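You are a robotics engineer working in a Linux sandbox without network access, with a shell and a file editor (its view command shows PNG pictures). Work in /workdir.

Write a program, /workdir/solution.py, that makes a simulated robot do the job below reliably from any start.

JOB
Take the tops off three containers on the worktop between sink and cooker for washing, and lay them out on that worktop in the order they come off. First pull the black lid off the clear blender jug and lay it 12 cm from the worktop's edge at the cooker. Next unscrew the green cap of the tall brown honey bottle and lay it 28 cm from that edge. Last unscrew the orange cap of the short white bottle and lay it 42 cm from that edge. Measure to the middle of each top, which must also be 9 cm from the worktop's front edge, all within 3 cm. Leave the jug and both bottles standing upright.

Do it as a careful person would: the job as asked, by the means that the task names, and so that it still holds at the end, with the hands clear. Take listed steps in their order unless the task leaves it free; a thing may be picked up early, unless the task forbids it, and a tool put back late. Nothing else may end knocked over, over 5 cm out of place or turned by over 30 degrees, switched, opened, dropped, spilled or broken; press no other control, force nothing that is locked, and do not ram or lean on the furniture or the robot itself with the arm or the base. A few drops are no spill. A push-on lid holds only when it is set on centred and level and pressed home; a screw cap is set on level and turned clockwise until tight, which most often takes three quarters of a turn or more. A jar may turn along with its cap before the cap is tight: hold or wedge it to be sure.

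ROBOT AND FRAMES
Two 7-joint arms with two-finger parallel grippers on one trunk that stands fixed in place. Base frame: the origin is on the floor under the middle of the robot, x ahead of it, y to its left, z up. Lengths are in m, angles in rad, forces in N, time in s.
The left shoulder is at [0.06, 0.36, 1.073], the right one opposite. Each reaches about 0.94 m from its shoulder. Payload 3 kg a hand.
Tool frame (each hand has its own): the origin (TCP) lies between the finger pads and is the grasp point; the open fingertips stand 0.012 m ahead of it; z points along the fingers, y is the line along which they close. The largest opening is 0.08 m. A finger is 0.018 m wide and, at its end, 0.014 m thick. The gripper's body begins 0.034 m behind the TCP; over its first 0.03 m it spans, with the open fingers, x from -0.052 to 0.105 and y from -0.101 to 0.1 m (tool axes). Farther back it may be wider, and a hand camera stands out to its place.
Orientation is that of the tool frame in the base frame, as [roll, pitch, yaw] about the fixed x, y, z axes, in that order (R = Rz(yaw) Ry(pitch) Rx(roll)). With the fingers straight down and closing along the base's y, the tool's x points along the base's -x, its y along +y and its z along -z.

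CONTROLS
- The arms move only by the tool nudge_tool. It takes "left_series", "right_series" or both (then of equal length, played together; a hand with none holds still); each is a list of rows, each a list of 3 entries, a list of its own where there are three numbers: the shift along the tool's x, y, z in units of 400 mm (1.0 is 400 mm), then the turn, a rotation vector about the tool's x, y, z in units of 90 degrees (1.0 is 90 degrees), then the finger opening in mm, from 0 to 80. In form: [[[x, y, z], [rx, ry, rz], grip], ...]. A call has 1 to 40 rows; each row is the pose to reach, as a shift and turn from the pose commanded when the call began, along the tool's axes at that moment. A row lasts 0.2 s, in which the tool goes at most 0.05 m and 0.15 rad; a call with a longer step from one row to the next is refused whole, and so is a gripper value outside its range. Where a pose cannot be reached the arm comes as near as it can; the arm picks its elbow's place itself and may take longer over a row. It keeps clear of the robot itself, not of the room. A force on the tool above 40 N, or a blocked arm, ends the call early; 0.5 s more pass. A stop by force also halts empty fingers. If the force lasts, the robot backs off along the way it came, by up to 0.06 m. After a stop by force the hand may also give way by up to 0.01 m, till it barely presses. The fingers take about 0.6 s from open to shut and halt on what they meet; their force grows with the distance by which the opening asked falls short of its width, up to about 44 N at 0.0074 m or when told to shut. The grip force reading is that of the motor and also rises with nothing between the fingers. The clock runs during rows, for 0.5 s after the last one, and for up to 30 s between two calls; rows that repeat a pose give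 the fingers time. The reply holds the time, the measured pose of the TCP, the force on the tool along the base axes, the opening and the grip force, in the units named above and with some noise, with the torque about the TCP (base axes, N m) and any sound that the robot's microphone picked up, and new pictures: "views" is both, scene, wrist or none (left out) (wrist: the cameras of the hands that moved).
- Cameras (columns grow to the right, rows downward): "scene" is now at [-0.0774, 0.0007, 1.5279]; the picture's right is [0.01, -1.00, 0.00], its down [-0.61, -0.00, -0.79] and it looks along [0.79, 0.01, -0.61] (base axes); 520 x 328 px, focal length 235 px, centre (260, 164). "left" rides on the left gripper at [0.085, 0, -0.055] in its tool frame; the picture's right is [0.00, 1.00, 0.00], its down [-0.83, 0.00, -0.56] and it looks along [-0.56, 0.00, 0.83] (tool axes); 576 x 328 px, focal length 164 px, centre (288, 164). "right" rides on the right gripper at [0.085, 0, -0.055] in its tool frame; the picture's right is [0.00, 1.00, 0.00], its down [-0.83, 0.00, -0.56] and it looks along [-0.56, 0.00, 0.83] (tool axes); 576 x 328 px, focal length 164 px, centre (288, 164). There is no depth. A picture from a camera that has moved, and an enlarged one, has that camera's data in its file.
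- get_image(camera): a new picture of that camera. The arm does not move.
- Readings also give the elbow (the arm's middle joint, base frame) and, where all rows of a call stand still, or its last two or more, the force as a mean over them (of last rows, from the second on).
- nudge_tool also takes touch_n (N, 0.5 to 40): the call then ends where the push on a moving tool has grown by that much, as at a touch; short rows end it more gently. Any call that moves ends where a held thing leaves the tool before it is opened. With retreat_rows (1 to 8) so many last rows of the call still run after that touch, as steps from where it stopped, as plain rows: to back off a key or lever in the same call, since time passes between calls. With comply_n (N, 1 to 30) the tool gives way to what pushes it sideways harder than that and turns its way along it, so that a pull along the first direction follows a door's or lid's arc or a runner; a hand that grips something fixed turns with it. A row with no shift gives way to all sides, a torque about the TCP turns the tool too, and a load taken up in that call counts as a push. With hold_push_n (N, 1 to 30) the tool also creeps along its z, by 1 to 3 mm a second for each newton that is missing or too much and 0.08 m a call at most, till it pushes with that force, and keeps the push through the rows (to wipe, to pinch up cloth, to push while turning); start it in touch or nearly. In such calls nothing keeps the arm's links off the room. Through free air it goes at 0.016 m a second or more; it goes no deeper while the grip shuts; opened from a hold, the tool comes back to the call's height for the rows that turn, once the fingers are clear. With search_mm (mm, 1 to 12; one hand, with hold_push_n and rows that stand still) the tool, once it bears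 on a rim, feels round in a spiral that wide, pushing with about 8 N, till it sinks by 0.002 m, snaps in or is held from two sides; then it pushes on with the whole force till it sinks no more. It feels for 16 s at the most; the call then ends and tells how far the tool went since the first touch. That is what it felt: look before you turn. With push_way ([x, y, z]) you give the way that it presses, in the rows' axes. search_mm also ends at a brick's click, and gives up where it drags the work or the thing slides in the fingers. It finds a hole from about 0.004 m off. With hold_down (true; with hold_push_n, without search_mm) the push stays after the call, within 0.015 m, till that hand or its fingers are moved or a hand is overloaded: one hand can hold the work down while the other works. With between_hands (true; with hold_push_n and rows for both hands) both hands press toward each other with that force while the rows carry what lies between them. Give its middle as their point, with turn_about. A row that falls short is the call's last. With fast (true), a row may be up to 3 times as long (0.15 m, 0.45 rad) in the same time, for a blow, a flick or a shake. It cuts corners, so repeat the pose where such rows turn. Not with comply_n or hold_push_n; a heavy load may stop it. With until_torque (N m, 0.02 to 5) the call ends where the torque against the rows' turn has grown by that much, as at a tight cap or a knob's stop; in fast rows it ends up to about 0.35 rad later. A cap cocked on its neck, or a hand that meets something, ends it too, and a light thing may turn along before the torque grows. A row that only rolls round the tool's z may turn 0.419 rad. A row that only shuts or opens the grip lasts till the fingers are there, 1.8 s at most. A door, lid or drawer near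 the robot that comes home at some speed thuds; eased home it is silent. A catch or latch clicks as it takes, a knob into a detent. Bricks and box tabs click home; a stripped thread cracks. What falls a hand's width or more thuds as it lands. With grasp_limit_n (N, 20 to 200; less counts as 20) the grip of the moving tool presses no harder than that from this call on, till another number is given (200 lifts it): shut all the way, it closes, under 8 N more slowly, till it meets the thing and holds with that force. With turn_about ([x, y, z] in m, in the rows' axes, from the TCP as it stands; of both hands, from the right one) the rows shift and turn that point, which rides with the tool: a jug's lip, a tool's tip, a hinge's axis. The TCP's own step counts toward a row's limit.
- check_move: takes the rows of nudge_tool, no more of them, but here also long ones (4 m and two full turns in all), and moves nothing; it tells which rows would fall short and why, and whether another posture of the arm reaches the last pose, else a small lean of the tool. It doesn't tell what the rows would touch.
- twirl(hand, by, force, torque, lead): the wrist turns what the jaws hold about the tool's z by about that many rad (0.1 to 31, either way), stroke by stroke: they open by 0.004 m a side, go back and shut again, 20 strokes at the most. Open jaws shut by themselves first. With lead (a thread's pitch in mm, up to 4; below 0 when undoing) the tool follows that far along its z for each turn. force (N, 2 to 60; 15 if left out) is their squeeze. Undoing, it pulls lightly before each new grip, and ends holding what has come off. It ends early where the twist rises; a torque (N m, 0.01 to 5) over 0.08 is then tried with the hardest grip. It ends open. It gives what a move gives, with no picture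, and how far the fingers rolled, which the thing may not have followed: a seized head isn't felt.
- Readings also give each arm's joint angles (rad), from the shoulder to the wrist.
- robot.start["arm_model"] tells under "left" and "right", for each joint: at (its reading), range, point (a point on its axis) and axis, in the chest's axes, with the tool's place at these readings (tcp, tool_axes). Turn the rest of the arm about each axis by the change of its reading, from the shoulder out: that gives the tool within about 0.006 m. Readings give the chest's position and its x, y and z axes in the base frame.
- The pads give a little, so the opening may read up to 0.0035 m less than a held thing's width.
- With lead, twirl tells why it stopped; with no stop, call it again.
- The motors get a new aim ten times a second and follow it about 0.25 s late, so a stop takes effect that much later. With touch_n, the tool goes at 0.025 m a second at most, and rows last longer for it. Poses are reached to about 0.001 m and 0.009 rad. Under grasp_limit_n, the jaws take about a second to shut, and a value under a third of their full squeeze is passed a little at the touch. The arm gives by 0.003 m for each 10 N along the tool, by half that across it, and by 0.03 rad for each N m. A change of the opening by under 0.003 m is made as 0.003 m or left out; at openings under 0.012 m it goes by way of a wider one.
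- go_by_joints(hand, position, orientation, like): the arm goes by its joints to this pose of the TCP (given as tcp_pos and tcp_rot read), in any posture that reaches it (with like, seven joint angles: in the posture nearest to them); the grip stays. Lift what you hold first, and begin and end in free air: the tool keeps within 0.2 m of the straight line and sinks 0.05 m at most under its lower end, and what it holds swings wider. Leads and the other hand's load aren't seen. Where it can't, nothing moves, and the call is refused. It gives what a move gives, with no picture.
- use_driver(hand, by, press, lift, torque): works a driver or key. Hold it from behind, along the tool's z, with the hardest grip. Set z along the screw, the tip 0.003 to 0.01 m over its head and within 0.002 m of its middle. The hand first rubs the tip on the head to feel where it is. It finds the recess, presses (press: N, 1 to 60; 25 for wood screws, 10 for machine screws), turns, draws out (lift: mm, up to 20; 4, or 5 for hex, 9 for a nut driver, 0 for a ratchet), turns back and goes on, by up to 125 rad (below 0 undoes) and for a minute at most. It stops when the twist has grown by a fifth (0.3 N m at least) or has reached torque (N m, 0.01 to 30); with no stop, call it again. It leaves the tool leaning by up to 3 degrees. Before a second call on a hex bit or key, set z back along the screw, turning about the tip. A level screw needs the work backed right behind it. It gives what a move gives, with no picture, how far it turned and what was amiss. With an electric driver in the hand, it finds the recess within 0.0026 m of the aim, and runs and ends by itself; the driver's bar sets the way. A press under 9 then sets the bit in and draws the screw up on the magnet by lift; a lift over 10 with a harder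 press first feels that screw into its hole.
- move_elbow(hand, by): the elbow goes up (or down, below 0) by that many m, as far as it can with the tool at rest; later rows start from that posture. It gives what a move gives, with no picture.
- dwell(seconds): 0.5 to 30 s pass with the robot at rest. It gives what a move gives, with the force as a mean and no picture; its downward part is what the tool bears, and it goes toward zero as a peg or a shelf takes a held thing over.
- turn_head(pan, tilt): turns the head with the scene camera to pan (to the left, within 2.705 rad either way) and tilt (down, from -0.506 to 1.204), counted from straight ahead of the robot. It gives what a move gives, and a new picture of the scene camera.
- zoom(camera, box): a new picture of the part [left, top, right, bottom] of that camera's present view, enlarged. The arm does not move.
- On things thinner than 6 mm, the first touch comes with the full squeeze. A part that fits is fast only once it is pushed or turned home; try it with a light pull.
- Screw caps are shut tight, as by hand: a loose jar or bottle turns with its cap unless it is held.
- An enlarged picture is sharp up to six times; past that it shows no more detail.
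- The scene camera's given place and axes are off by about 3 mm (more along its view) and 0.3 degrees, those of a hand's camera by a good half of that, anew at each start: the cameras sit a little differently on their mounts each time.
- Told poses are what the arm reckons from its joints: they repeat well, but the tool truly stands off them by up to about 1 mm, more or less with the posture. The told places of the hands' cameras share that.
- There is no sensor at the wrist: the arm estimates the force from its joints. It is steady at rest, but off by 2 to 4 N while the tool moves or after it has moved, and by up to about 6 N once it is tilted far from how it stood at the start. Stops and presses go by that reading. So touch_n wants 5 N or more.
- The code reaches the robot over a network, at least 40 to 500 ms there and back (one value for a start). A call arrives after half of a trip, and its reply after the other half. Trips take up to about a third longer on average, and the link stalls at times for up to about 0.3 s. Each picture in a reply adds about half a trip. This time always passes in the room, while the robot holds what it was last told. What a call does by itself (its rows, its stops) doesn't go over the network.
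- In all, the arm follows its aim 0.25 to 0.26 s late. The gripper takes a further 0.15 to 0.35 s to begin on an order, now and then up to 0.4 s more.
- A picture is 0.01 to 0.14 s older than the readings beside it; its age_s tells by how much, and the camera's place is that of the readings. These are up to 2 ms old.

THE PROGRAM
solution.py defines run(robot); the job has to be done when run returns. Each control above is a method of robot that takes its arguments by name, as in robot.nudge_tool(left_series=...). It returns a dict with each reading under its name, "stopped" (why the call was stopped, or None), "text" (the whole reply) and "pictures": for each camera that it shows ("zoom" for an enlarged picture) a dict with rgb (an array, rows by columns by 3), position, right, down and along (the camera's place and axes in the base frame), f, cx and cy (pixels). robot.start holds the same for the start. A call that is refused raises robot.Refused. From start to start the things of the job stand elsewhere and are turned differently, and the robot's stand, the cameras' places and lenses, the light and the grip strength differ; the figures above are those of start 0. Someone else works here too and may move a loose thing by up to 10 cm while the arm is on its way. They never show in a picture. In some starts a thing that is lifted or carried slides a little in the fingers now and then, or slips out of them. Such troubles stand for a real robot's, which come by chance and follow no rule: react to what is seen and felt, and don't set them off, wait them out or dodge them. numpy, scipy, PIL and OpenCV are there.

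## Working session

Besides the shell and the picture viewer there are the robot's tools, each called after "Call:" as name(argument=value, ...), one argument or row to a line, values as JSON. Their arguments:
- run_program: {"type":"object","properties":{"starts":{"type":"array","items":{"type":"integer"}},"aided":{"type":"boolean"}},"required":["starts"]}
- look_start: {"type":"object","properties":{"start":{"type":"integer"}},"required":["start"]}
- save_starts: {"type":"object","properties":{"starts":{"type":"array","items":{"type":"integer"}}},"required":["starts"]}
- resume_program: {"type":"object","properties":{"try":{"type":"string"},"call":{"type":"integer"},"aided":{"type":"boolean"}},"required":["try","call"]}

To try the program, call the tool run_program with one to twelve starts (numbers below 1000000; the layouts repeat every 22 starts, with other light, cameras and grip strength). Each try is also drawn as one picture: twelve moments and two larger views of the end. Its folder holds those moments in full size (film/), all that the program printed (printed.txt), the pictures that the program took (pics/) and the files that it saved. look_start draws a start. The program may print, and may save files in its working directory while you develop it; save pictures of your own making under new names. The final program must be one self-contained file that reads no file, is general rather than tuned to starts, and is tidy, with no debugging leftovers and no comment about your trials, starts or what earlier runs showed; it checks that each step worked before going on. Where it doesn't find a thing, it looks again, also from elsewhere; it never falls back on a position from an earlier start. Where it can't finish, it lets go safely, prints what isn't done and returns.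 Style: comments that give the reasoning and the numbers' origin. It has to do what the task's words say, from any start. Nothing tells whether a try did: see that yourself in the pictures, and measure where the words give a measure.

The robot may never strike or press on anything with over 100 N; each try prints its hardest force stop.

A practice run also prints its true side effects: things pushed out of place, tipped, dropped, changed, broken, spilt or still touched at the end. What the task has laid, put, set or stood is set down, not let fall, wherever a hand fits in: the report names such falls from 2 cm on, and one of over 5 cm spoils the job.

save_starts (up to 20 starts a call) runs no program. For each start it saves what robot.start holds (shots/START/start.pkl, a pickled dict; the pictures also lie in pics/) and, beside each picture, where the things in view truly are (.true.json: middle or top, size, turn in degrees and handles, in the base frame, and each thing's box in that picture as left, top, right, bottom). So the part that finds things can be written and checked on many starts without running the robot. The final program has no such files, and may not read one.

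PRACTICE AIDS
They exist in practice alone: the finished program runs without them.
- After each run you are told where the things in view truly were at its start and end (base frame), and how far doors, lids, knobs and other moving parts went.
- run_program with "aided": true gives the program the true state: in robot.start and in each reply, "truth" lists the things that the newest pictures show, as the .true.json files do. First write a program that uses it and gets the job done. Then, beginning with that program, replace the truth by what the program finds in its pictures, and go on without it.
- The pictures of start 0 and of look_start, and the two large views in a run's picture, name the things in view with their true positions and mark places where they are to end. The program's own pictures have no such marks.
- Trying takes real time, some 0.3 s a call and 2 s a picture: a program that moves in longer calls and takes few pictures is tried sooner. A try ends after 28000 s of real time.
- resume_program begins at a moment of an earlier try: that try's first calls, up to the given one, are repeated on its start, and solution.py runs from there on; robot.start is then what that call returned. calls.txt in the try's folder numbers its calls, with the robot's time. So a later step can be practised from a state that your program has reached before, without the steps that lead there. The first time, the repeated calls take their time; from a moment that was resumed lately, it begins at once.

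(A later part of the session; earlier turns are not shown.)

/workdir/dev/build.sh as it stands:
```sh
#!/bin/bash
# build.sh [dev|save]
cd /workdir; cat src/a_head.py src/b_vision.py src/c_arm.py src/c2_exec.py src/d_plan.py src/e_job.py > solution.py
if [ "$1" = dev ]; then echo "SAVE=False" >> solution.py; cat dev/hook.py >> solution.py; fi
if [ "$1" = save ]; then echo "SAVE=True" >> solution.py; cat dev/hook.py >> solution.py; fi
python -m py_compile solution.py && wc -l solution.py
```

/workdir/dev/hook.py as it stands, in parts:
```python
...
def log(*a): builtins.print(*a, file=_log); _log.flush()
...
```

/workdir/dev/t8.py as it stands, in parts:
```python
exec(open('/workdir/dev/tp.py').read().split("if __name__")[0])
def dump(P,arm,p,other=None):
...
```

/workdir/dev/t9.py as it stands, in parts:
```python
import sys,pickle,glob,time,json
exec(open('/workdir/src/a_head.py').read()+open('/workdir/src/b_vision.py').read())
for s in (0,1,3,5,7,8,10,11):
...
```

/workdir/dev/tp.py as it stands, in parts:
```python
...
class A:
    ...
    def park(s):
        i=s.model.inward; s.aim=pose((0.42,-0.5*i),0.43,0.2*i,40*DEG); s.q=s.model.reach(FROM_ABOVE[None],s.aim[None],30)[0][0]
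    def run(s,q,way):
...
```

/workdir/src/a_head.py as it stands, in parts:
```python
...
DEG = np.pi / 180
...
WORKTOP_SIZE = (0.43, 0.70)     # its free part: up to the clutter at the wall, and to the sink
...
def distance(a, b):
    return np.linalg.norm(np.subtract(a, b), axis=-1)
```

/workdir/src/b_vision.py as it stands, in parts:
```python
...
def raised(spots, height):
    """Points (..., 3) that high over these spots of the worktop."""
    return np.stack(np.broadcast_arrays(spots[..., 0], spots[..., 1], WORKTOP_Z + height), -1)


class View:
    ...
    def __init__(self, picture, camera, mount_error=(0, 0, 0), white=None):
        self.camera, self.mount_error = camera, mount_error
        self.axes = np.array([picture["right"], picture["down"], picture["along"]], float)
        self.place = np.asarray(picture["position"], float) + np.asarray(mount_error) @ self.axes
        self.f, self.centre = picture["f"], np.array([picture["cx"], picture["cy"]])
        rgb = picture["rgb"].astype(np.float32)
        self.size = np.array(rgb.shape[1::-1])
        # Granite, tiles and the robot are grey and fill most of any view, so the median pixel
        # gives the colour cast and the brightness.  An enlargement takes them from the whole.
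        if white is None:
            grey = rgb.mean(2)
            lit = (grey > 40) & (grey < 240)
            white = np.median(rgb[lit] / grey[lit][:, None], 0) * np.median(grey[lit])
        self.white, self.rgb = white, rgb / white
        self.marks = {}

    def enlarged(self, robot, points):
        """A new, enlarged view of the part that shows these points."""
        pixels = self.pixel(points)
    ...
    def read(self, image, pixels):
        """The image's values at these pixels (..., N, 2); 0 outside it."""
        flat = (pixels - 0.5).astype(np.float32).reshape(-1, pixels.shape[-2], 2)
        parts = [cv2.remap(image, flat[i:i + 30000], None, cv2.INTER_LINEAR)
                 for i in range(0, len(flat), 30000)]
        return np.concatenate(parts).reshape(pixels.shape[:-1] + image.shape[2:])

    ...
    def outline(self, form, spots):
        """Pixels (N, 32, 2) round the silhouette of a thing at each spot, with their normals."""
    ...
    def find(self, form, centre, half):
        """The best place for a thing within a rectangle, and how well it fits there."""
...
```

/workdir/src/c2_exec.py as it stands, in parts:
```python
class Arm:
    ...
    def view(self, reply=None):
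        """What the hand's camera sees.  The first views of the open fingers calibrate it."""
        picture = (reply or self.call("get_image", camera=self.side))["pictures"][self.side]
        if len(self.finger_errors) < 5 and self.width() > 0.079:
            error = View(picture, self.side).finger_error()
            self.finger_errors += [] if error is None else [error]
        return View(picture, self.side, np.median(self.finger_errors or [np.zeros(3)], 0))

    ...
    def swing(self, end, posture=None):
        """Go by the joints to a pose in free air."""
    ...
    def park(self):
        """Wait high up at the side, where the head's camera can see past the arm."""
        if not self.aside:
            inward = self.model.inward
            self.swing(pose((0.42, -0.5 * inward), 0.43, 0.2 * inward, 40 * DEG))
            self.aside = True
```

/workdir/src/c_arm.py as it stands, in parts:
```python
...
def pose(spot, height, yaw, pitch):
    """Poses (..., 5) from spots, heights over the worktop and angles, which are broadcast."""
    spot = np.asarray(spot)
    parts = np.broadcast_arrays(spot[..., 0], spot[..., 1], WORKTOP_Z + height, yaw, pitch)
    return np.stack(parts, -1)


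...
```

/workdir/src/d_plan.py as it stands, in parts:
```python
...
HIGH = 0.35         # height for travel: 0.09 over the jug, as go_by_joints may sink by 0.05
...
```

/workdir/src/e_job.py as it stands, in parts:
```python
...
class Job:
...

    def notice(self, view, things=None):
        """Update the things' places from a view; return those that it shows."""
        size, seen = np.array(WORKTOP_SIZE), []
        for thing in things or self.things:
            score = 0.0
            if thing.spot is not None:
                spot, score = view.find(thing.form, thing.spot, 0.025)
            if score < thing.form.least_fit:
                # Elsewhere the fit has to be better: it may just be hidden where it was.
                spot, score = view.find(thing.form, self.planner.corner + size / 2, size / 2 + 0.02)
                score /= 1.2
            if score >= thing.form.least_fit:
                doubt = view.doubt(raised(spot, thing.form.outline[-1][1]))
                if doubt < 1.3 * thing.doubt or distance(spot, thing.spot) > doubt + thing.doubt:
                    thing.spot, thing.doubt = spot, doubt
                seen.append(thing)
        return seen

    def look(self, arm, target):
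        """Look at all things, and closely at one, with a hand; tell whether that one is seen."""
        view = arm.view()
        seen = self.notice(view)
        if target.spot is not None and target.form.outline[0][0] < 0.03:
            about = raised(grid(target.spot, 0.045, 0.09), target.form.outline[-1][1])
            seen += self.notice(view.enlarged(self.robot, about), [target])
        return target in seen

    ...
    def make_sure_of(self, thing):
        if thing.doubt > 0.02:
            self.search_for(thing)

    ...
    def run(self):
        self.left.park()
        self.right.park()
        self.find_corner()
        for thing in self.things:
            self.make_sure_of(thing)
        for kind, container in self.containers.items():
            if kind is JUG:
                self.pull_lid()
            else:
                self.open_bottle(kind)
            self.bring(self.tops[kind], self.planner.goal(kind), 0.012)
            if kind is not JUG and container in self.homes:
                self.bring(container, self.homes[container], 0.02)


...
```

```bash
cd /workdir && sed -n '28,400p' runs/010_start4/log.txt | cut -c1-190 | sed 's/ q=.* \(stopped\)/ \1/; s/stopped in row.*asked.*/TOUCH/'
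```

```text
      see r jug*[1 -1|0.80|3] honey bottle[-1 0|0.64|5] white bottle-[-3 -2|0.23|5]
  36.3 r nudge10T p=0.8511 -0.1433 1.1591 F=-1 -2 -0 oF=0 0 -1 w=0.0799 g=0.0 q=0.34 0.63 -0.04 1.10 -0.34 0.93 -2.44 
  38.3 r nudge 2  p=0.8510 -0.1433 1.1590 F=-1 -2 -0 oF=0 0 -1 w=0.0466 g=39.1 q=0.34 0.63 -0.04 1.11 -0.34 0.93 -2.44 
      TRUE blender lid [0.849, -0.144, 1.18] -105.0 0
  40.2 r nudge 6  p=0.8509 -0.1438 1.1989 F=1 -2 -2 oF=-0 1 -1 w=0.0466 g=39.0 q=0.34 0.65 -0.02 0.98 -0.33 1.04 -2.48 
      TRUE blender lid [0.659, -0.218, 0.925] -110.0 2
  44.8 r nudge20  p=0.6607 -0.2181 0.9480 F=3 -1 -3 oF=-1 1 1 w=0.0458 g=34.9 q=0.32 0.25 -0.13 2.21 -0.96 0.25 -1.81 
      TRUE blender lid [0.659, -0.218, 0.919] -110.0 0
  46.5 r nudge 7T p=0.6613 -0.2186 0.9417 F=2 -1 -0 oF=-1 1 0 w=0.0456 g=36.0 stopped in row 6 (right hand): the force on the tool changed by as much 
  47.9 r nudge 2  p=0.6613 -0.2186 0.9418 F=3 -1 -1 oF=-2 1 0 w=0.0797 g=0.0 q=0.32 0.27 -0.14 2.21 -0.98 0.24 -1.79 
  49.0 r nudge 3  p=0.6408 -0.2141 0.9826 F=2 -2 -1 oF=-1 1 1 w=0.0797 g=0.1 q=0.31 0.14 -0.09 2.28 -0.87 0.31 -1.90 
      see r open jug-[1 -1|0.06|3] honey bottle-[-1 0|0.00|5] white bottle-[-3 -2|0.00|5] lid*[1 -2|0.53|3]
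  51.8 r nudge 7  p=0.6326 -0.2117 1.2500 F=2 -2 -1 oF=1 1 -0 w=0.0797 g=0.0 q=0.34 -0.18 -0.02 1.98 -0.39 0.88 -2.40 
  54.4 r go_by 0  p=0.4200 -0.5002 1.3301 F=0 -2 0 oF=0 1 -2 w=0.0797 g=0.0 q=0.12 -1.02 -0.43 2.48 -0.01 0.82 -3.61 
   PLAN opening gap=-6763 at=0.872 0.166 1.113 yaw=-22 pitch=90 | gap=-742 at=0.796 0.162 0.985 yaw=3 pitch=0 3s
   PLAN opening gap=22 at=0.656 0.173 1.113 yaw=-5 pitch=90 | gap=25 at=0.585 0.147 0.985 yaw=20 pitch=0 2s
== carry honey bottle 
   PLAN carry gap=40 at=0.872 0.166 1.111 yaw=18 pitch=41 1s
  63.6 l go_by 0  p=0.7433 0.1238 1.2498 F=-0 -1 -0 oF=0 -3 -2 w=0.0799 g=0.2 q=0.14 0.20 0.32 1.62 -0.88 0.83 -1.95 
      see l open jug-[1 -1|0.13|3] honey bottle*[-1 0|0.99|4] white bottle*[-1 0|0.99|4] lid-[1 -2|0.00|3]
      see lZ honey bottle*[-1 -0|1.00|4]
      TRUE soap dispenser [1.065, 0.32, 0.968] -50.0 0
  65.7 l nudge 5  p=0.8531 0.1591 1.1551 F=2 1 -1 oF=-0 -3 -0 w=0.0799 g=0.0 q=0.12 0.55 0.24 1.34 -0.96 0.72 -1.96 
      see l open jug-[1 -1|0.09|3] honey bottle*[0 1|1.00|3] white bottle*[-0 1|0.98|4] lid-[1 -2|0.00|3]
      see lZ honey bottle*[0 -0|1.00|3]
  68.7 l nudge10T p=0.8730 0.1658 1.1113 F=1 -1 1 oF=1 -3 -0 w=0.0799 g=0.0 q=0.13 0.64 0.21 1.29 -1.00 0.67 -1.93 
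  70.4 l nudge 2  p=0.8730 0.1658 1.1113 F=2 -1 1 oF=0 -3 -0 w=0.0349 g=38.7 q=0.13 0.64 0.21 1.30 -1.00 0.67 -1.93 
      TRUE honey bottle [0.873, 0.166, 1.015] -69.0 0
      TRUE honey bottle cap [0.873, 0.166, 1.118] -69.0 0
  71.4 l nudge 2  p=0.8734 0.1660 1.1201 F=1 1 -3 oF=0 -3 -0 w=0.0349 g=39.1 q=0.13 0.64 0.22 1.28 -0.99 0.68 -1.95 
      TRUE honey bottle [0.656, 0.173, 1.015] -69.0 0
      TRUE honey bottle cap [0.657, 0.173, 1.117] -69.0 0
  73.9 l nudge10  p=0.6565 0.1726 1.1204 F=2 -1 -4 oF=1 -4 -0 w=0.0349 g=39.6 q=0.14 -0.02 0.21 2.16 -1.12 0.55 -1.61 
      TRUE honey bottle [0.656, 0.173, 1.007] -69.0 0
      TRUE honey bottle cap [0.656, 0.173, 1.109] -69.0 0
  75.9 l nudge 7T p=0.6561 0.1723 1.1114 F=2 0 -0 oF=0 -4 -1 w=0.0349 g=39.2 stopped in row 7 (left hand): the force on the tool changed by as much as
  77.5 l nudge 2  p=0.6560 0.1723 1.1114 F=2 -0 -0 oF=0 -4 -1 w=0.0799 g=0.1 q=0.14 -0.01 0.21 2.16 -1.15 0.55 -1.58 
  78.8 l nudge 4  p=0.6377 0.1668 1.1557 F=2 0 -1 oF=1 -4 -1 w=0.0799 g=0.0 q=0.16 -0.10 0.22 2.18 -1.01 0.59 -1.70 
      see l open jug-[1 -1|0.24|3] honey bottle*[-0 -0|1.00|3] white bottle[-0 1|0.98|4] lid-[1 -2|0.39|3]
      see lZ honey bottle*[-0 -0|1.00|3]
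  80.4 l nudge 3  p=0.6265 0.1630 1.2503 F=2 0 -1 oF=2 -4 -2 w=0.0799 g=0.2 q=0.20 -0.20 0.21 2.07 -0.80 0.73 -1.94 
   PLAN opening gap=40 at=0.656 0.173 1.113 yaw=-16 pitch=90 | gap=31 at=0.581 0.160 0.985 yaw=9 pitch=0 1s
== unscrew honey bottle  
  83.7 l go_by 0  p=0.5980 0.1888 1.2499 F=1 1 -1 oF=-0 -3 -0 w=0.0799 g=0.0 q=0.22 0.02 0.09 1.58 0.00 1.53 -3.10 
      see l open jug-[1 -1|0.00|3] honey bottle*[-1 0|0.99|3] white bottle-[-0 1|0.00|4] lid-[1 -2|0.22|3]
      see lZ honey bottle*[-1 -0|1.00|3]
  88.6 r go_by 0  p=0.5297 -0.3798 1.2799 F=0 -3 -2 oF=0 1 0 w=0.0797 g=0.1 q=0.75 -0.93 -0.75 2.53 -2.57 0.38 -1.13 
  90.0 l nudge 4  p=0.6552 0.1733 1.1589 F=-1 1 2 oF=1 -3 -2 w=0.0799 g=0.0 q=0.22 0.20 0.10 1.59 -0.02 1.35 -3.09 
      see l open jug-[1 -1|0.00|3] honey bottle*[-2 -1|0.90|4] white bottle-[-0 1|0.00|4] lid-[1 -2|0.29|3]
      see lZ honey bottle*[0 -1|0.84|3]
  95.2 r nudge20  p=0.5172 0.1498 1.0248 F=2 -3 -2 oF=1 -1 -1 w=0.0797 g=0.0 q=1.36 0.40 -0.37 2.06 -2.08 1.04 -0.52 
  96.3 r nudge 3  p=0.5807 0.1602 0.9853 F=1 -2 -2 oF=-0 -0 -1 w=0.0797 g=0.0 q=1.26 0.59 -0.37 1.86 -2.13 0.96 -0.45 
      see l open jug-[1 -1|0.00|3] honey bottle*[-1 -1|0.88|4] white bottle-[-0 1|0.00|4] lid-[1 -2|0.28|3]
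      see lZ honey bottle*[0 -1|0.86|3]
 100.7 r nudge15T p=0.6499 0.1714 0.9847 F=0 -3 -2 oF=-0 1 -1 w=0.0797 g=0.1 q=1.15 0.73 -0.37 1.63 -2.15 0.84 -0.48 
 102.5 r nudge 2  p=0.6498 0.1716 0.9848 F=1 -3 -1 oF=-0 0 -1 w=0.0638 g=39.3 q=1.15 0.73 -0.37 1.63 -2.15 0.84 -0.48 
      see l open jug-[1 -1|0.00|3] honey bottle*[-1 -0|0.89|4] white bottle-[-0 1|0.00|4] lid-[1 -2|0.28|3]
      see lZ honey bottle*[0 -0|0.90|3]
 104.6 l nudge 2  p=0.6556 0.1730 1.1578 F=-0 0 -1 oF=1 -3 -2 w=0.0519 g=0.0 q=0.22 0.20 0.10 1.59 -0.02 1.35 -3.09 
 107.2 l nudge10T p=0.6557 0.1715 1.1128 F=0 0 0 oF=0 -3 -1 w=0.0519 g=0.0 q=0.21 0.21 0.10 1.69 -0.02 1.24 -3.09 
 108.7 l nudge 2  p=0.6557 0.1720 1.1126 F=-0 0 1 oF=1 -3 -1 w=0.0344 g=39.1 q=0.21 0.21 0.10 1.69 -0.02 1.24 -3.09 
 110.7 l nudge 7  p=0.6557 0.1720 1.1132 F=0 1 0 oF=2 -2 -1 w=0.0344 g=38.8 q=0.26 0.21 0.05 1.69 -0.01 1.24 -2.23 
 112.0 l nudge 2  p=0.6557 0.1720 1.1131 F=0 1 -0 oF=2 -2 -1 w=0.0525 g=0.0 q=0.26 0.21 0.05 1.69 -0.01 1.24 -2.23 
 114.0 l nudge 7  p=0.6556 0.1719 1.1130 F=0 -0 -0 oF=2 -3 -1 w=0.0525 g=0.1 q=0.19 0.21 0.12 1.69 -0.03 1.24 -3.09 
 115.8 l nudge 2  p=0.6563 0.1719 1.1137 F=0 -1 -0 oF=1 -3 -2 w=0.0344 g=39.1 q=0.19 0.21 0.12 1.69 -0.03 1.24 -3.09 
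 117.8 l nudge 7  p=0.6565 0.1722 1.1143 F=1 0 0 oF=2 -3 -2 w=0.0344 g=39.1 q=0.25 0.21 0.07 1.68 -0.02 1.25 -2.23 
 119.1 l nudge 2  p=0.6565 0.1722 1.1143 F=1 0 0 oF=1 -3 -2 w=0.0515 g=0.1 q=0.24 0.21 0.07 1.68 -0.02 1.25 -2.23 
 121.1 l nudge 7  p=0.6564 0.1723 1.1143 F=-0 1 -1 oF=2 -3 -2 w=0.0515 g=0.0 q=0.17 0.21 0.14 1.68 -0.03 1.25 -3.09 
 122.9 l nudge 2  p=0.6564 0.1721 1.1142 F=-1 0 -1 oF=1 -3 -2 w=0.0346 g=38.1 q=0.17 0.21 0.14 1.68 -0.03 1.25 -3.09 
 124.9 l nudge 7  p=0.6564 0.1720 1.1147 F=1 0 -0 oF=1 -4 -2 w=0.0346 g=38.6 q=0.23 0.21 0.09 1.68 -0.02 1.25 -2.23 
 126.2 l nudge 2  p=0.6564 0.1720 1.1147 F=0 -0 -0 oF=1 -3 -2 w=0.0517 g=0.1 q=0.23 0.21 0.09 1.68 -0.02 1.25 -2.23 
 128.2 l nudge 7  p=0.6562 0.1723 1.1141 F=0 -2 -1 oF=2 -3 -2 w=0.0517 g=0.1 q=0.16 0.21 0.16 1.68 -0.04 1.25 -3.09 
 130.0 l nudge 2  p=0.6561 0.1719 1.1142 F=0 -1 -1 oF=2 -4 -1 w=0.0347 g=39.3 q=0.16 0.21 0.16 1.68 -0.04 1.25 -3.09 
 132.0 l nudge 7  p=0.6563 0.1721 1.1148 F=-1 -1 0 oF=2 -3 -1 w=0.0347 g=38.8 q=0.21 0.21 0.10 1.68 -0.03 1.25 -2.22 
 133.3 l nudge 2  p=0.6563 0.1722 1.1148 F=-1 -1 0 oF=2 -3 -1 w=0.0517 g=0.1 q=0.21 0.21 0.10 1.68 -0.03 1.25 -2.22 
 135.3 l nudge 7  p=0.6560 0.1719 1.1147 F=-0 0 -1 oF=2 -3 -1 w=0.0517 g=0.1 q=0.14 0.21 0.18 1.68 -0.04 1.25 -3.08 
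 137.1 l nudge 2  p=0.6558 0.1718 1.1146 F=-1 0 -1 oF=2 -4 -1 w=0.0349 g=39.2 q=0.14 0.21 0.18 1.68 -0.04 1.25 -3.08 
 139.1 l nudge 7  p=0.6559 0.1718 1.1151 F=1 1 -1 oF=2 -4 -1 w=0.0349 g=38.4 q=0.20 0.21 0.12 1.68 -0.03 1.25 -2.22 
 140.2 l nudge 2  p=0.6559 0.1717 1.1151 F=0 1 -1 oF=2 -4 -1 w=0.0518 g=0.0 q=0.20 0.21 0.12 1.68 -0.03 1.25 -2.22 
 142.2 l nudge 7  p=0.6558 0.1720 1.1150 F=0 0 -1 oF=2 -3 -1 w=0.0518 g=0.0 q=0.20 0.21 0.12 1.68 -0.03 1.25 -3.09 
 143.5 l nudge 2  p=0.6558 0.1720 1.1150 F=0 0 -1 oF=2 -3 -1 w=0.0349 g=39.4 q=0.20 0.21 0.12 1.68 -0.03 1.25 -3.09 
 145.4 l nudge 7  p=0.6562 0.1721 1.1152 F=1 2 0 oF=2 -4 -1 w=0.0349 g=38.9 q=0.25 0.21 0.07 1.68 -0.02 1.25 -2.23 
      TRUE honey bottle cap [0.656, 0.172, 1.123] -130.0 0
 147.2 l nudge 6T p=0.6561 0.1718 1.1272 F=1 2 -2 oF=2 -3 -1 w=0.0349 g=39.1 q=0.25 0.21 0.07 1.66 -0.02 1.28 -2.23 
      TRUE honey bottle cap [0.656, 0.172, 1.153] -130.0 0
 148.6 l nudge 4  p=0.6559 0.1722 1.1574 F=2 1 -1 oF=2 -4 -1 w=0.0349 g=38.7 q=0.24 0.20 0.07 1.59 -0.02 1.35 -2.23 
 149.7 r nudge 2  p=0.6500 0.1715 0.9848 F=2 -3 -1 oF=2 1 -1 w=0.0798 g=0.1 q=1.15 0.73 -0.37 1.63 -2.15 0.84 -0.48 
 151.2 r nudge 5  p=0.5813 0.1603 0.9848 F=3 -3 -3 oF=0 -0 -1 w=0.0798 g=0.0 q=1.28 0.59 -0.39 1.86 -2.13 0.95 -0.45 
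 155.2 r nudge17  p=0.5293 -0.3795 1.2808 F=3 -4 -2 oF=2 1 -0 w=0.0798 g=0.0 q=0.76 -0.93 -0.76 2.53 -2.57 0.38 -1.14 
== lay_cap honey bottle
   PLAN lay gap=28 at=0.661 -0.059 0.926 yaw=108 pitch=88 1s
      TRUE honey bottle cap [0.661, -0.058, 0.922] -56.0 1
 159.9 l nudge15  p=0.6610 -0.0586 0.9255 F=2 -1 -1 oF=2 -4 -2 w=0.0349 g=39.1 q=0.61 0.74 0.00 1.34 -0.02 1.09 -0.65 
      TRUE honey bottle cap [0.661, -0.058, 0.908] -56.0 1
 161.8 l nudge 7T p=0.6608 -0.0588 0.9122 F=-0 2 3 oF=2 -4 -2 w=0.0349 g=38.8 q=0.61 0.76 0.00 1.35 -0.02 1.05 -0.64 
 163.2 l nudge 2  p=0.6612 -0.0579 0.9121 F=3 2 3 oF=2 -4 -2 w=0.0797 g=0.0 q=0.61 0.76 0.00 1.35 -0.02 1.06 -0.64 
 164.5 l nudge 4  p=0.6609 -0.0592 0.9705 F=-1 1 -0 oF=2 -4 -2 w=0.0798 g=0.0 q=0.61 0.69 0.01 1.31 -0.02 1.16 -0.63 
      see l open jug-[1 -1|0.06|3] open honey bottle-[0 -0|0.00|3] white bottle-[-0 1|0.00|4] lid[1 -2|0.56|3] green cap*[-0 0|1.00|3]
      see lZ green cap*[-0 -0|1.00|3]
 167.5 l nudge 8  p=0.5595 0.0123 1.2496 F=2 1 -2 oF=2 -3 -1 w=0.0798 g=0.1 q=0.58 0.20 0.04 1.35 -0.02 1.61 -0.64 
== carry open honey bottle 
   PLAN carry gap=40 at=0.656 0.172 1.111 yaw=21 pitch=56 1s
 171.3 l go_by 0  p=0.6081 0.1535 1.2503 F=2 -2 2 oF=2 -4 -2 w=0.0798 g=0.1 q=0.48 -0.16 -0.02 1.94 -0.51 1.00 -2.11 
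      POSTURE wanted 0.42 -0.16 0.04 1.94 -0.50 1.00 -2.11
      see l open jug-[1 -1|0.30|3] open honey bottle*[-1 0|1.18|3] white bottle[-0 1|0.99|4] lid[1 -2|0.75|3] green cap[-0 -0|1.00|3]
      see lZ open honey bottle*[0 0|1.50|3]
 173.0 l nudge 4  p=0.6367 0.1653 1.1563 F=0 1 0 oF=1 -4 -2 w=0.0798 g=0.0 q=0.45 -0.06 -0.05 2.06 -0.58 0.78 -2.03 
      see l open jug-[1 -1|0.32|3] open honey bottle*[-1 -1|1.41|3] white bottle[-0 1|0.64|4] lid[1 -2|0.64|3] green cap[-0 -0|0.99|3]
      see lZ open honey bottle*[-0 0|1.50|3]
 175.9 l nudge10T p=0.6559 0.1717 1.1112 F=-0 0 0 oF=2 -3 -2 w=0.0798 g=0.0 q=0.42 0.02 -0.06 2.08 -0.62 0.68 -1.99 
 177.5 l nudge 2  p=0.6556 0.1719 1.1114 F=2 0 2 oF=1 -2 -3 w=0.0298 g=38.4 q=0.42 0.02 -0.06 2.08 -0.63 0.68 -1.99 
 178.4 l nudge 2  p=0.6555 0.1723 1.1213 F=2 1 -2 oF=1 -2 -2 w=0.0295 g=38.9 q=0.42 0.01 -0.06 2.07 -0.61 0.70 -2.00 
      TRUE honey bottle [0.871, 0.165, 1.007] -69.0 1
 181.0 l nudge10  p=0.8731 0.1656 1.1215 F=-0 2 -2 oF=2 -3 -2 w=0.0295 g=38.6 q=0.31 0.73 -0.04 1.03 -0.41 0.94 -2.31 
 182.4 l nudge 7T p=0.8726 0.1650 1.1212 F=-0 2 0 oF=2 -3 -2 w=0.0295 g=39.1 stopped in row 4 (left hand): the force on the tool changed by as much as
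 183.9 l nudge 7T p=0.8732 0.1662 1.1216 F=-1 1 -1 oF=2 -3 -2 w=0.0295 g=39.7 stopped in row 5 (left hand): the force on the tool changed by as much a
 185.6 l nudge 2  p=0.8731 0.1660 1.1214 F=-1 1 -1 oF=2 -3 -2 w=0.0799 g=0.0 q=0.31 0.73 -0.03 1.03 -0.41 0.94 -2.31 
 186.9 l nudge 3  p=0.8547 0.1577 1.1552 F=1 -0 -1 oF=3 -2 -2 w=0.0799 g=0.0 q=0.33 0.66 -0.02 1.07 -0.41 0.99 -2.31 
      see l open jug-[1 -1|0.25|3] open honey bottle*[-0 -1|1.40|3] white bottle*[-1 -0|0.98|4] lid-[1 -2|0.00|3] green cap-[-0 -0|0.00|3]
      see lZ open honey bottle*[-0 -1|1.50|3]
 188.9 l nudge 3  p=0.8060 0.1399 1.2501 F=1 0 1 oF=3 -2 -3 w=0.0799 g=0.0 q=0.37 0.51 -0.00 1.07 -0.41 1.14 -2.32 
   PLAN opening gap=-6711 at=0.869 0.274 1.018 yaw=-30 pitch=90 | gap=-2352 at=0.793 0.280 0.957 yaw=-5 pitch=0 4s
   PLAN opening gap=40 at=0.665 0.243 1.018 yaw=-10 pitch=90 | gap=15 at=0.592 0.223 0.957 yaw=15 pitch=0 3s
== carry white bottle 
   PLAN carry gap=12 at=0.869 0.274 1.015 yaw=-12 pitch=40 2s
 199.6 l go_by 0  p=0.7946 0.2895 1.2503 F=0 0 -1 oF=2 -3 -2 w=0.0799 g=0.0 q=-0.56 0.22 0.70 1.75 -0.09 0.37 -3.21 
      see l open jug-[1 -1|0.22|3] open honey bottle[-0 -1|0.94|3] white bottle*[-0 -1|0.99|4] lid[1 -2|0.65|3] green cap[-0 -0|0.99|3]
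      see lZ white bottle*[-0 -1|1.00|4]
 201.9 l nudge 7  p=0.8502 0.2773 1.0603 F=-0 2 -1 oF=1 -4 -2 w=0.0799 g=0.1 q=-0.26 0.57 0.37 1.71 -0.43 0.04 -2.96 
      see l open jug-[1 -1|0.09|3] open honey bottle[-0 -1|0.55|3] white bottle*[-0 -0|1.00|3] lid-[1 -2|0.00|3] green cap-[-0 -0|0.00|3]
      see lZ white bottle*[0 -0|1.00|3]
 205.2 l nudge10T p=0.8705 0.2738 1.0152 F=2 2 -2 oF=2 -4 -3 w=0.0799 g=0.1 q=-0.19 0.69 0.30 1.61 -0.46 0.01 -2.93 
 207.0 l nudge 2  p=0.8705 0.2738 1.0152 F=2 2 -2 oF=2 -4 -2 w=0.0346 g=38.9 q=-0.19 0.69 0.30 1.61 -0.46 0.01 -2.93 
      TRUE sweetener bottle [0.87, 0.274, 0.967] 19.0 0
      TRUE sweetener bottle cap [0.87, 0.274, 1.021] 19.0 0
 207.9 l nudge 2  p=0.8706 0.2735 1.0247 F=0 2 -3 oF=2 -4 -2 w=0.0346 g=39.1 q=-0.20 0.68 0.32 1.61 -0.46 0.02 -2.93 
      TRUE sweetener bottle [0.665, 0.243, 0.968] 19.0 0
      TRUE sweetener bottle cap [0.665, 0.243, 1.021] 19.0 0
 210.4 l nudge 9  p=0.6653 0.2430 1.0252 F=2 1 -2 oF=3 -2 -2 w=0.0346 g=38.7 q=0.39 0.15 -0.26 2.43 -0.25 -0.32 -2.92 
      TRUE sweetener bottle [0.665, 0.243, 0.958] 19.0 0
      TRUE sweetener bottle cap [0.665, 0.243, 1.011] 19.0 0
 212.5 l nudge 7T p=0.6651 0.2432 1.0153 F=-1 -0 -1 oF=3 -2 -2 w=0.0346 g=38.7 stopped in row 7 (left hand): the force on the tool changed by as much
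 214.1 l nudge 2  p=0.6651 0.2431 1.0154 F=-0 -0 -1 oF=3 -3 -2 w=0.0797 g=0.0 q=0.40 0.18 -0.27 2.43 -0.25 -0.34 -2.92 
 215.4 l nudge 4  p=0.6454 0.2461 1.0594 F=0 0 -1 oF=3 -3 -2 w=0.0797 g=0.0 q=0.45 0.02 -0.30 2.49 -0.19 -0.24 -2.99 
      see l open jug-[1 -1|0.49|3] open honey bottle-[-0 -1|0.00|3] white bottle*[-1 0|1.00|3] lid-[1 -2|0.39|3] green cap[-0 -0|0.99|3]
      see lZ white bottle*[-1 0|1.00|3]
 217.8 l nudge 5  p=0.5963 0.2573 1.2501 F=2 0 -1 oF=3 -2 -2 w=0.0797 g=0.2 q=0.46 -0.43 -0.27 2.40 -0.28 0.30 -2.96 
   PLAN opening gap=40 at=0.664 0.243 1.018 yaw=-9 pitch=90 | gap=15 at=0.591 0.222 0.957 yaw=16 pitch=0 3s
== unscrew white bottle  
 223.3 l go_by 0  p=0.6052 0.2525 1.2501 F=-1 2 -2 oF=3 -1 -4 w=0.0797 g=0.1 q=0.27 -0.01 -0.07 1.62 -0.01 1.53 -3.10 
      POSTURE wanted 0.18 -0.01 0.02 1.62 0.00 1.53 -3.10
      see l open jug-[1 -1|0.00|3] open honey bottle-[-0 -1|0.00|3] white bottle*[-0 0|1.00|3] lid-[1 -2|0.38|3] green cap[-0 -0|0.99|3]
      see lZ white bottle*[-1 0|1.00|3]
 224.9 r go_by 0  p=0.5296 -0.3801 1.2800 F=2 -0 -4 oF=-3 2 -2 w=0.0798 g=0.0 q=0.74 -0.92 -0.74 2.53 -2.58 0.37 -1.11 
 226.9 l nudge 7  p=0.6640 0.2429 1.0634 F=-0 -0 -0 oF=2 -2 -3 w=0.0797 g=0.0 q=0.17 0.21 0.02 1.81 -0.01 1.12 -3.10 
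      see l open jug-[1 -1|0.00|3] open honey bottle*[-263 81|0.42|17] white bottle*[-2 -0|0.93|4] lid-[1 -2|0.00|3] green cap[-0 -0|0.96|3]
      see lZ white bottle*[-0 -0|0.95|3]
== let_go left
 228.6 l nudge 2  p=0.6641 0.2432 1.0633 F=-1 -0 -2 oF=2 -2 -3 w=0.0797 g=0.0 q=0.17 0.21 0.02 1.82 -0.01 1.11 -3.10 
   PLAN retreat gap=-6 at=0.663 0.244 1.250 yaw=-9 pitch=90 1s
 231.3 l nudge 8  p=0.6632 0.2436 1.2498 F=1 2 -2 oF=2 -2 -3 w=0.0797 g=0.1 q=0.16 0.20 0.04 1.35 -0.01 1.59 -3.10 
 232.3 r nudge 2  p=0.5297 -0.3800 1.2801 F=2 -2 -3 oF=1 2 -2 w=0.0798 g=0.2 q=0.74 -0.92 -0.74 2.53 -2.58 0.37 -1.11 
   PLAN opening gap=-18 at=0.665 0.243 1.018 yaw=-14 pitch=90 | gap=-45 at=0.590 0.228 0.957 yaw=11 pitch=0 3s
   PLAN opening gap=15 at=0.621 -0.011 1.018 yaw=-34 pitch=90 | gap=29 at=0.546 0.001 0.957 yaw=-9 pitch=0 3s
== carry white bottle 
   PLAN carry gap=-25 at=0.665 0.243 1.015 yaw=-28 pitch=75 3s
 243.6 l go_by 0  p=0.4200 0.4998 1.3302 F=0 2 -1 oF=3 -3 -1 w=0.0797 g=0.0 q=0.12 -1.02 -0.43 2.48 -0.01 0.82 -3.61 
   PLAN carry gap=-29 at=0.665 0.243 1.015 yaw=21 pitch=70 3s
```

View /workdir/runs/010_start4/film.png

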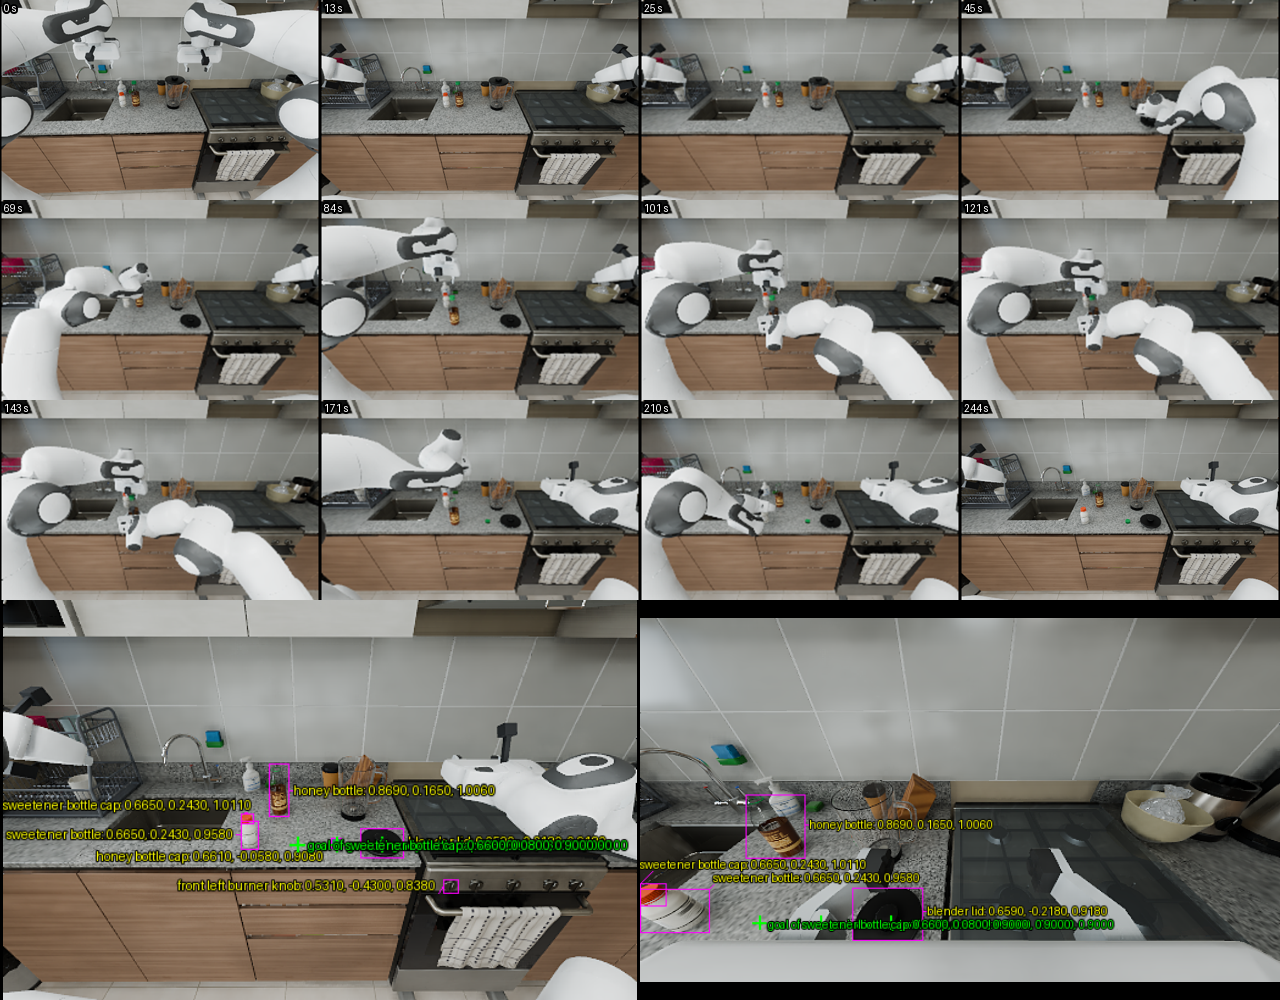

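```bash
cd /workdir && python - <<'E'
p='/workdir/src/e_job.py'; s=open(p).read()
old=s[s.index("    def notice("):s.index("    def look(")]
new='''    def notice(self, view, things=None):
        """Update the things' places from a view; return those that it shows."""
        size, seen = np.array(WORKTOP_SIZE), []
        for thing in things or self.things:
            # A thing is sought where it was; then, with more proof as it may just be hidden
            # there, as far off as someone may have moved it, or if it is lost, everywhere.
            areas = [(self.planner.corner + size / 2, size / 2 + 0.02, 1.2)]
            if thing.doubt < np.inf:
                areas = [(thing.spot, 0.13, 1.4)]
            if thing.spot is not None:
                areas.insert(0, (thing.spot, 0.025, 1.0))
            for centre, half, proof in areas:
                spot, fit = view.find(thing.form, centre, half)
                doubt = view.doubt(raised(spot, thing.form.outline[-1][1]))
                if fit >= proof * thing.form.least_fit and doubt < view.worst_doubt:
                    if doubt < 1.3 * thing.doubt or distance(spot, thing.spot) > doubt + thing.doubt:
                        thing.spot, thing.doubt = spot, doubt
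                    seen.append(thing)
                    break
        return seen

'''
s=s.replace(old,new)
s=s.replace("        if thing.doubt > 0.02:\n","        if thing.doubt == np.inf:\n")
s=s.replace('''        for thing in self.things:
            self.make_sure_of(thing)
        for kind''','''        self.left.swing(pose(self.planner.corner + (-0.06, 0.52), HIGH, 0.0, 42 * DEG))
        self.notice(self.left.view())
        for thing in self.things:
            self.make_sure_of(thing)
        for kind''')
open(p,'w').write(s)
p='/workdir/src/b_vision.py'; s=open(p).read()
s=s.replace("        self.marks = {}\n","        self.marks = {}\n        # A hand's grazing views flatten a circle to a line, which fits too much.\n        self.worst_doubt = 0.05 if camera == \"scene\" else 0.013\n",1)
open(p,'w').write(s)
p='/workdir/src/c2_exec.py'; s=open(p).read()
s=s.replace('''            inward = self.model.inward
            self.swing(pose((0.42, -0.5 * inward), 0.43, 0.2 * inward, 40 * DEG))''','''            self.swing(pose((0.42, -0.48 * self.model.inward), 0.43, 0.0, 40 * DEG))''')
open(p,'w').write(s)
p='/workdir/dev/tp.py'; s=open(p).read()
s=s.replace("pose((0.42,-0.5*i),0.43,0.2*i,40*DEG)","pose((0.42,-0.48*i),0.43,0.0,40*DEG)"); open(p,'w').write(s)
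E
cat > dev/sum.py <<'E'
import sys,re,glob
# short digest of a dev log: everything unusual
for d in sys.argv[1:]:
  for d in sorted(glob.glob(f'/workdir/runs/{d}_*')):
    print('#####',d.split('/')[-1]); out=[]
    for l in open(d+'/log.txt'):
        l=l.rstrip()
        if l.startswith('=='): out.append('\n'+l.replace(' bottle','').strip())
        elif 'corner' in l: out.append(l.strip())
        elif 'PLAN' in l: out.append(l.split()[1][0].upper()+'/'.join(re.findall(r'gap=(-?\d+)',l)))
        elif 'REFUSED' in l: out.append(l.strip())
        elif 'stopped' in l and 'as much as' not in l: out.append('{'+l[:9]+l[l.index('stopped')+8:][:120]+'}')
        elif 'sound' in l or 'heard' in l: out.append('{'+l[:9]+l[-60:]+'}')
        elif ' see ' in l:
            for n,a,b in re.findall(r'([a-z ]+)\*\[(-?\d+) (-?\d+)\|',l):
                if max(abs(int(a)),abs(int(b)))>(25 if 'see s' in l else 8): out.append(f'<{n.strip()} {a},{b}>')
    print(' '.join(out).replace('\n== ','; '))
E
dev/build.sh save
```

```text
1078 solution.py
```

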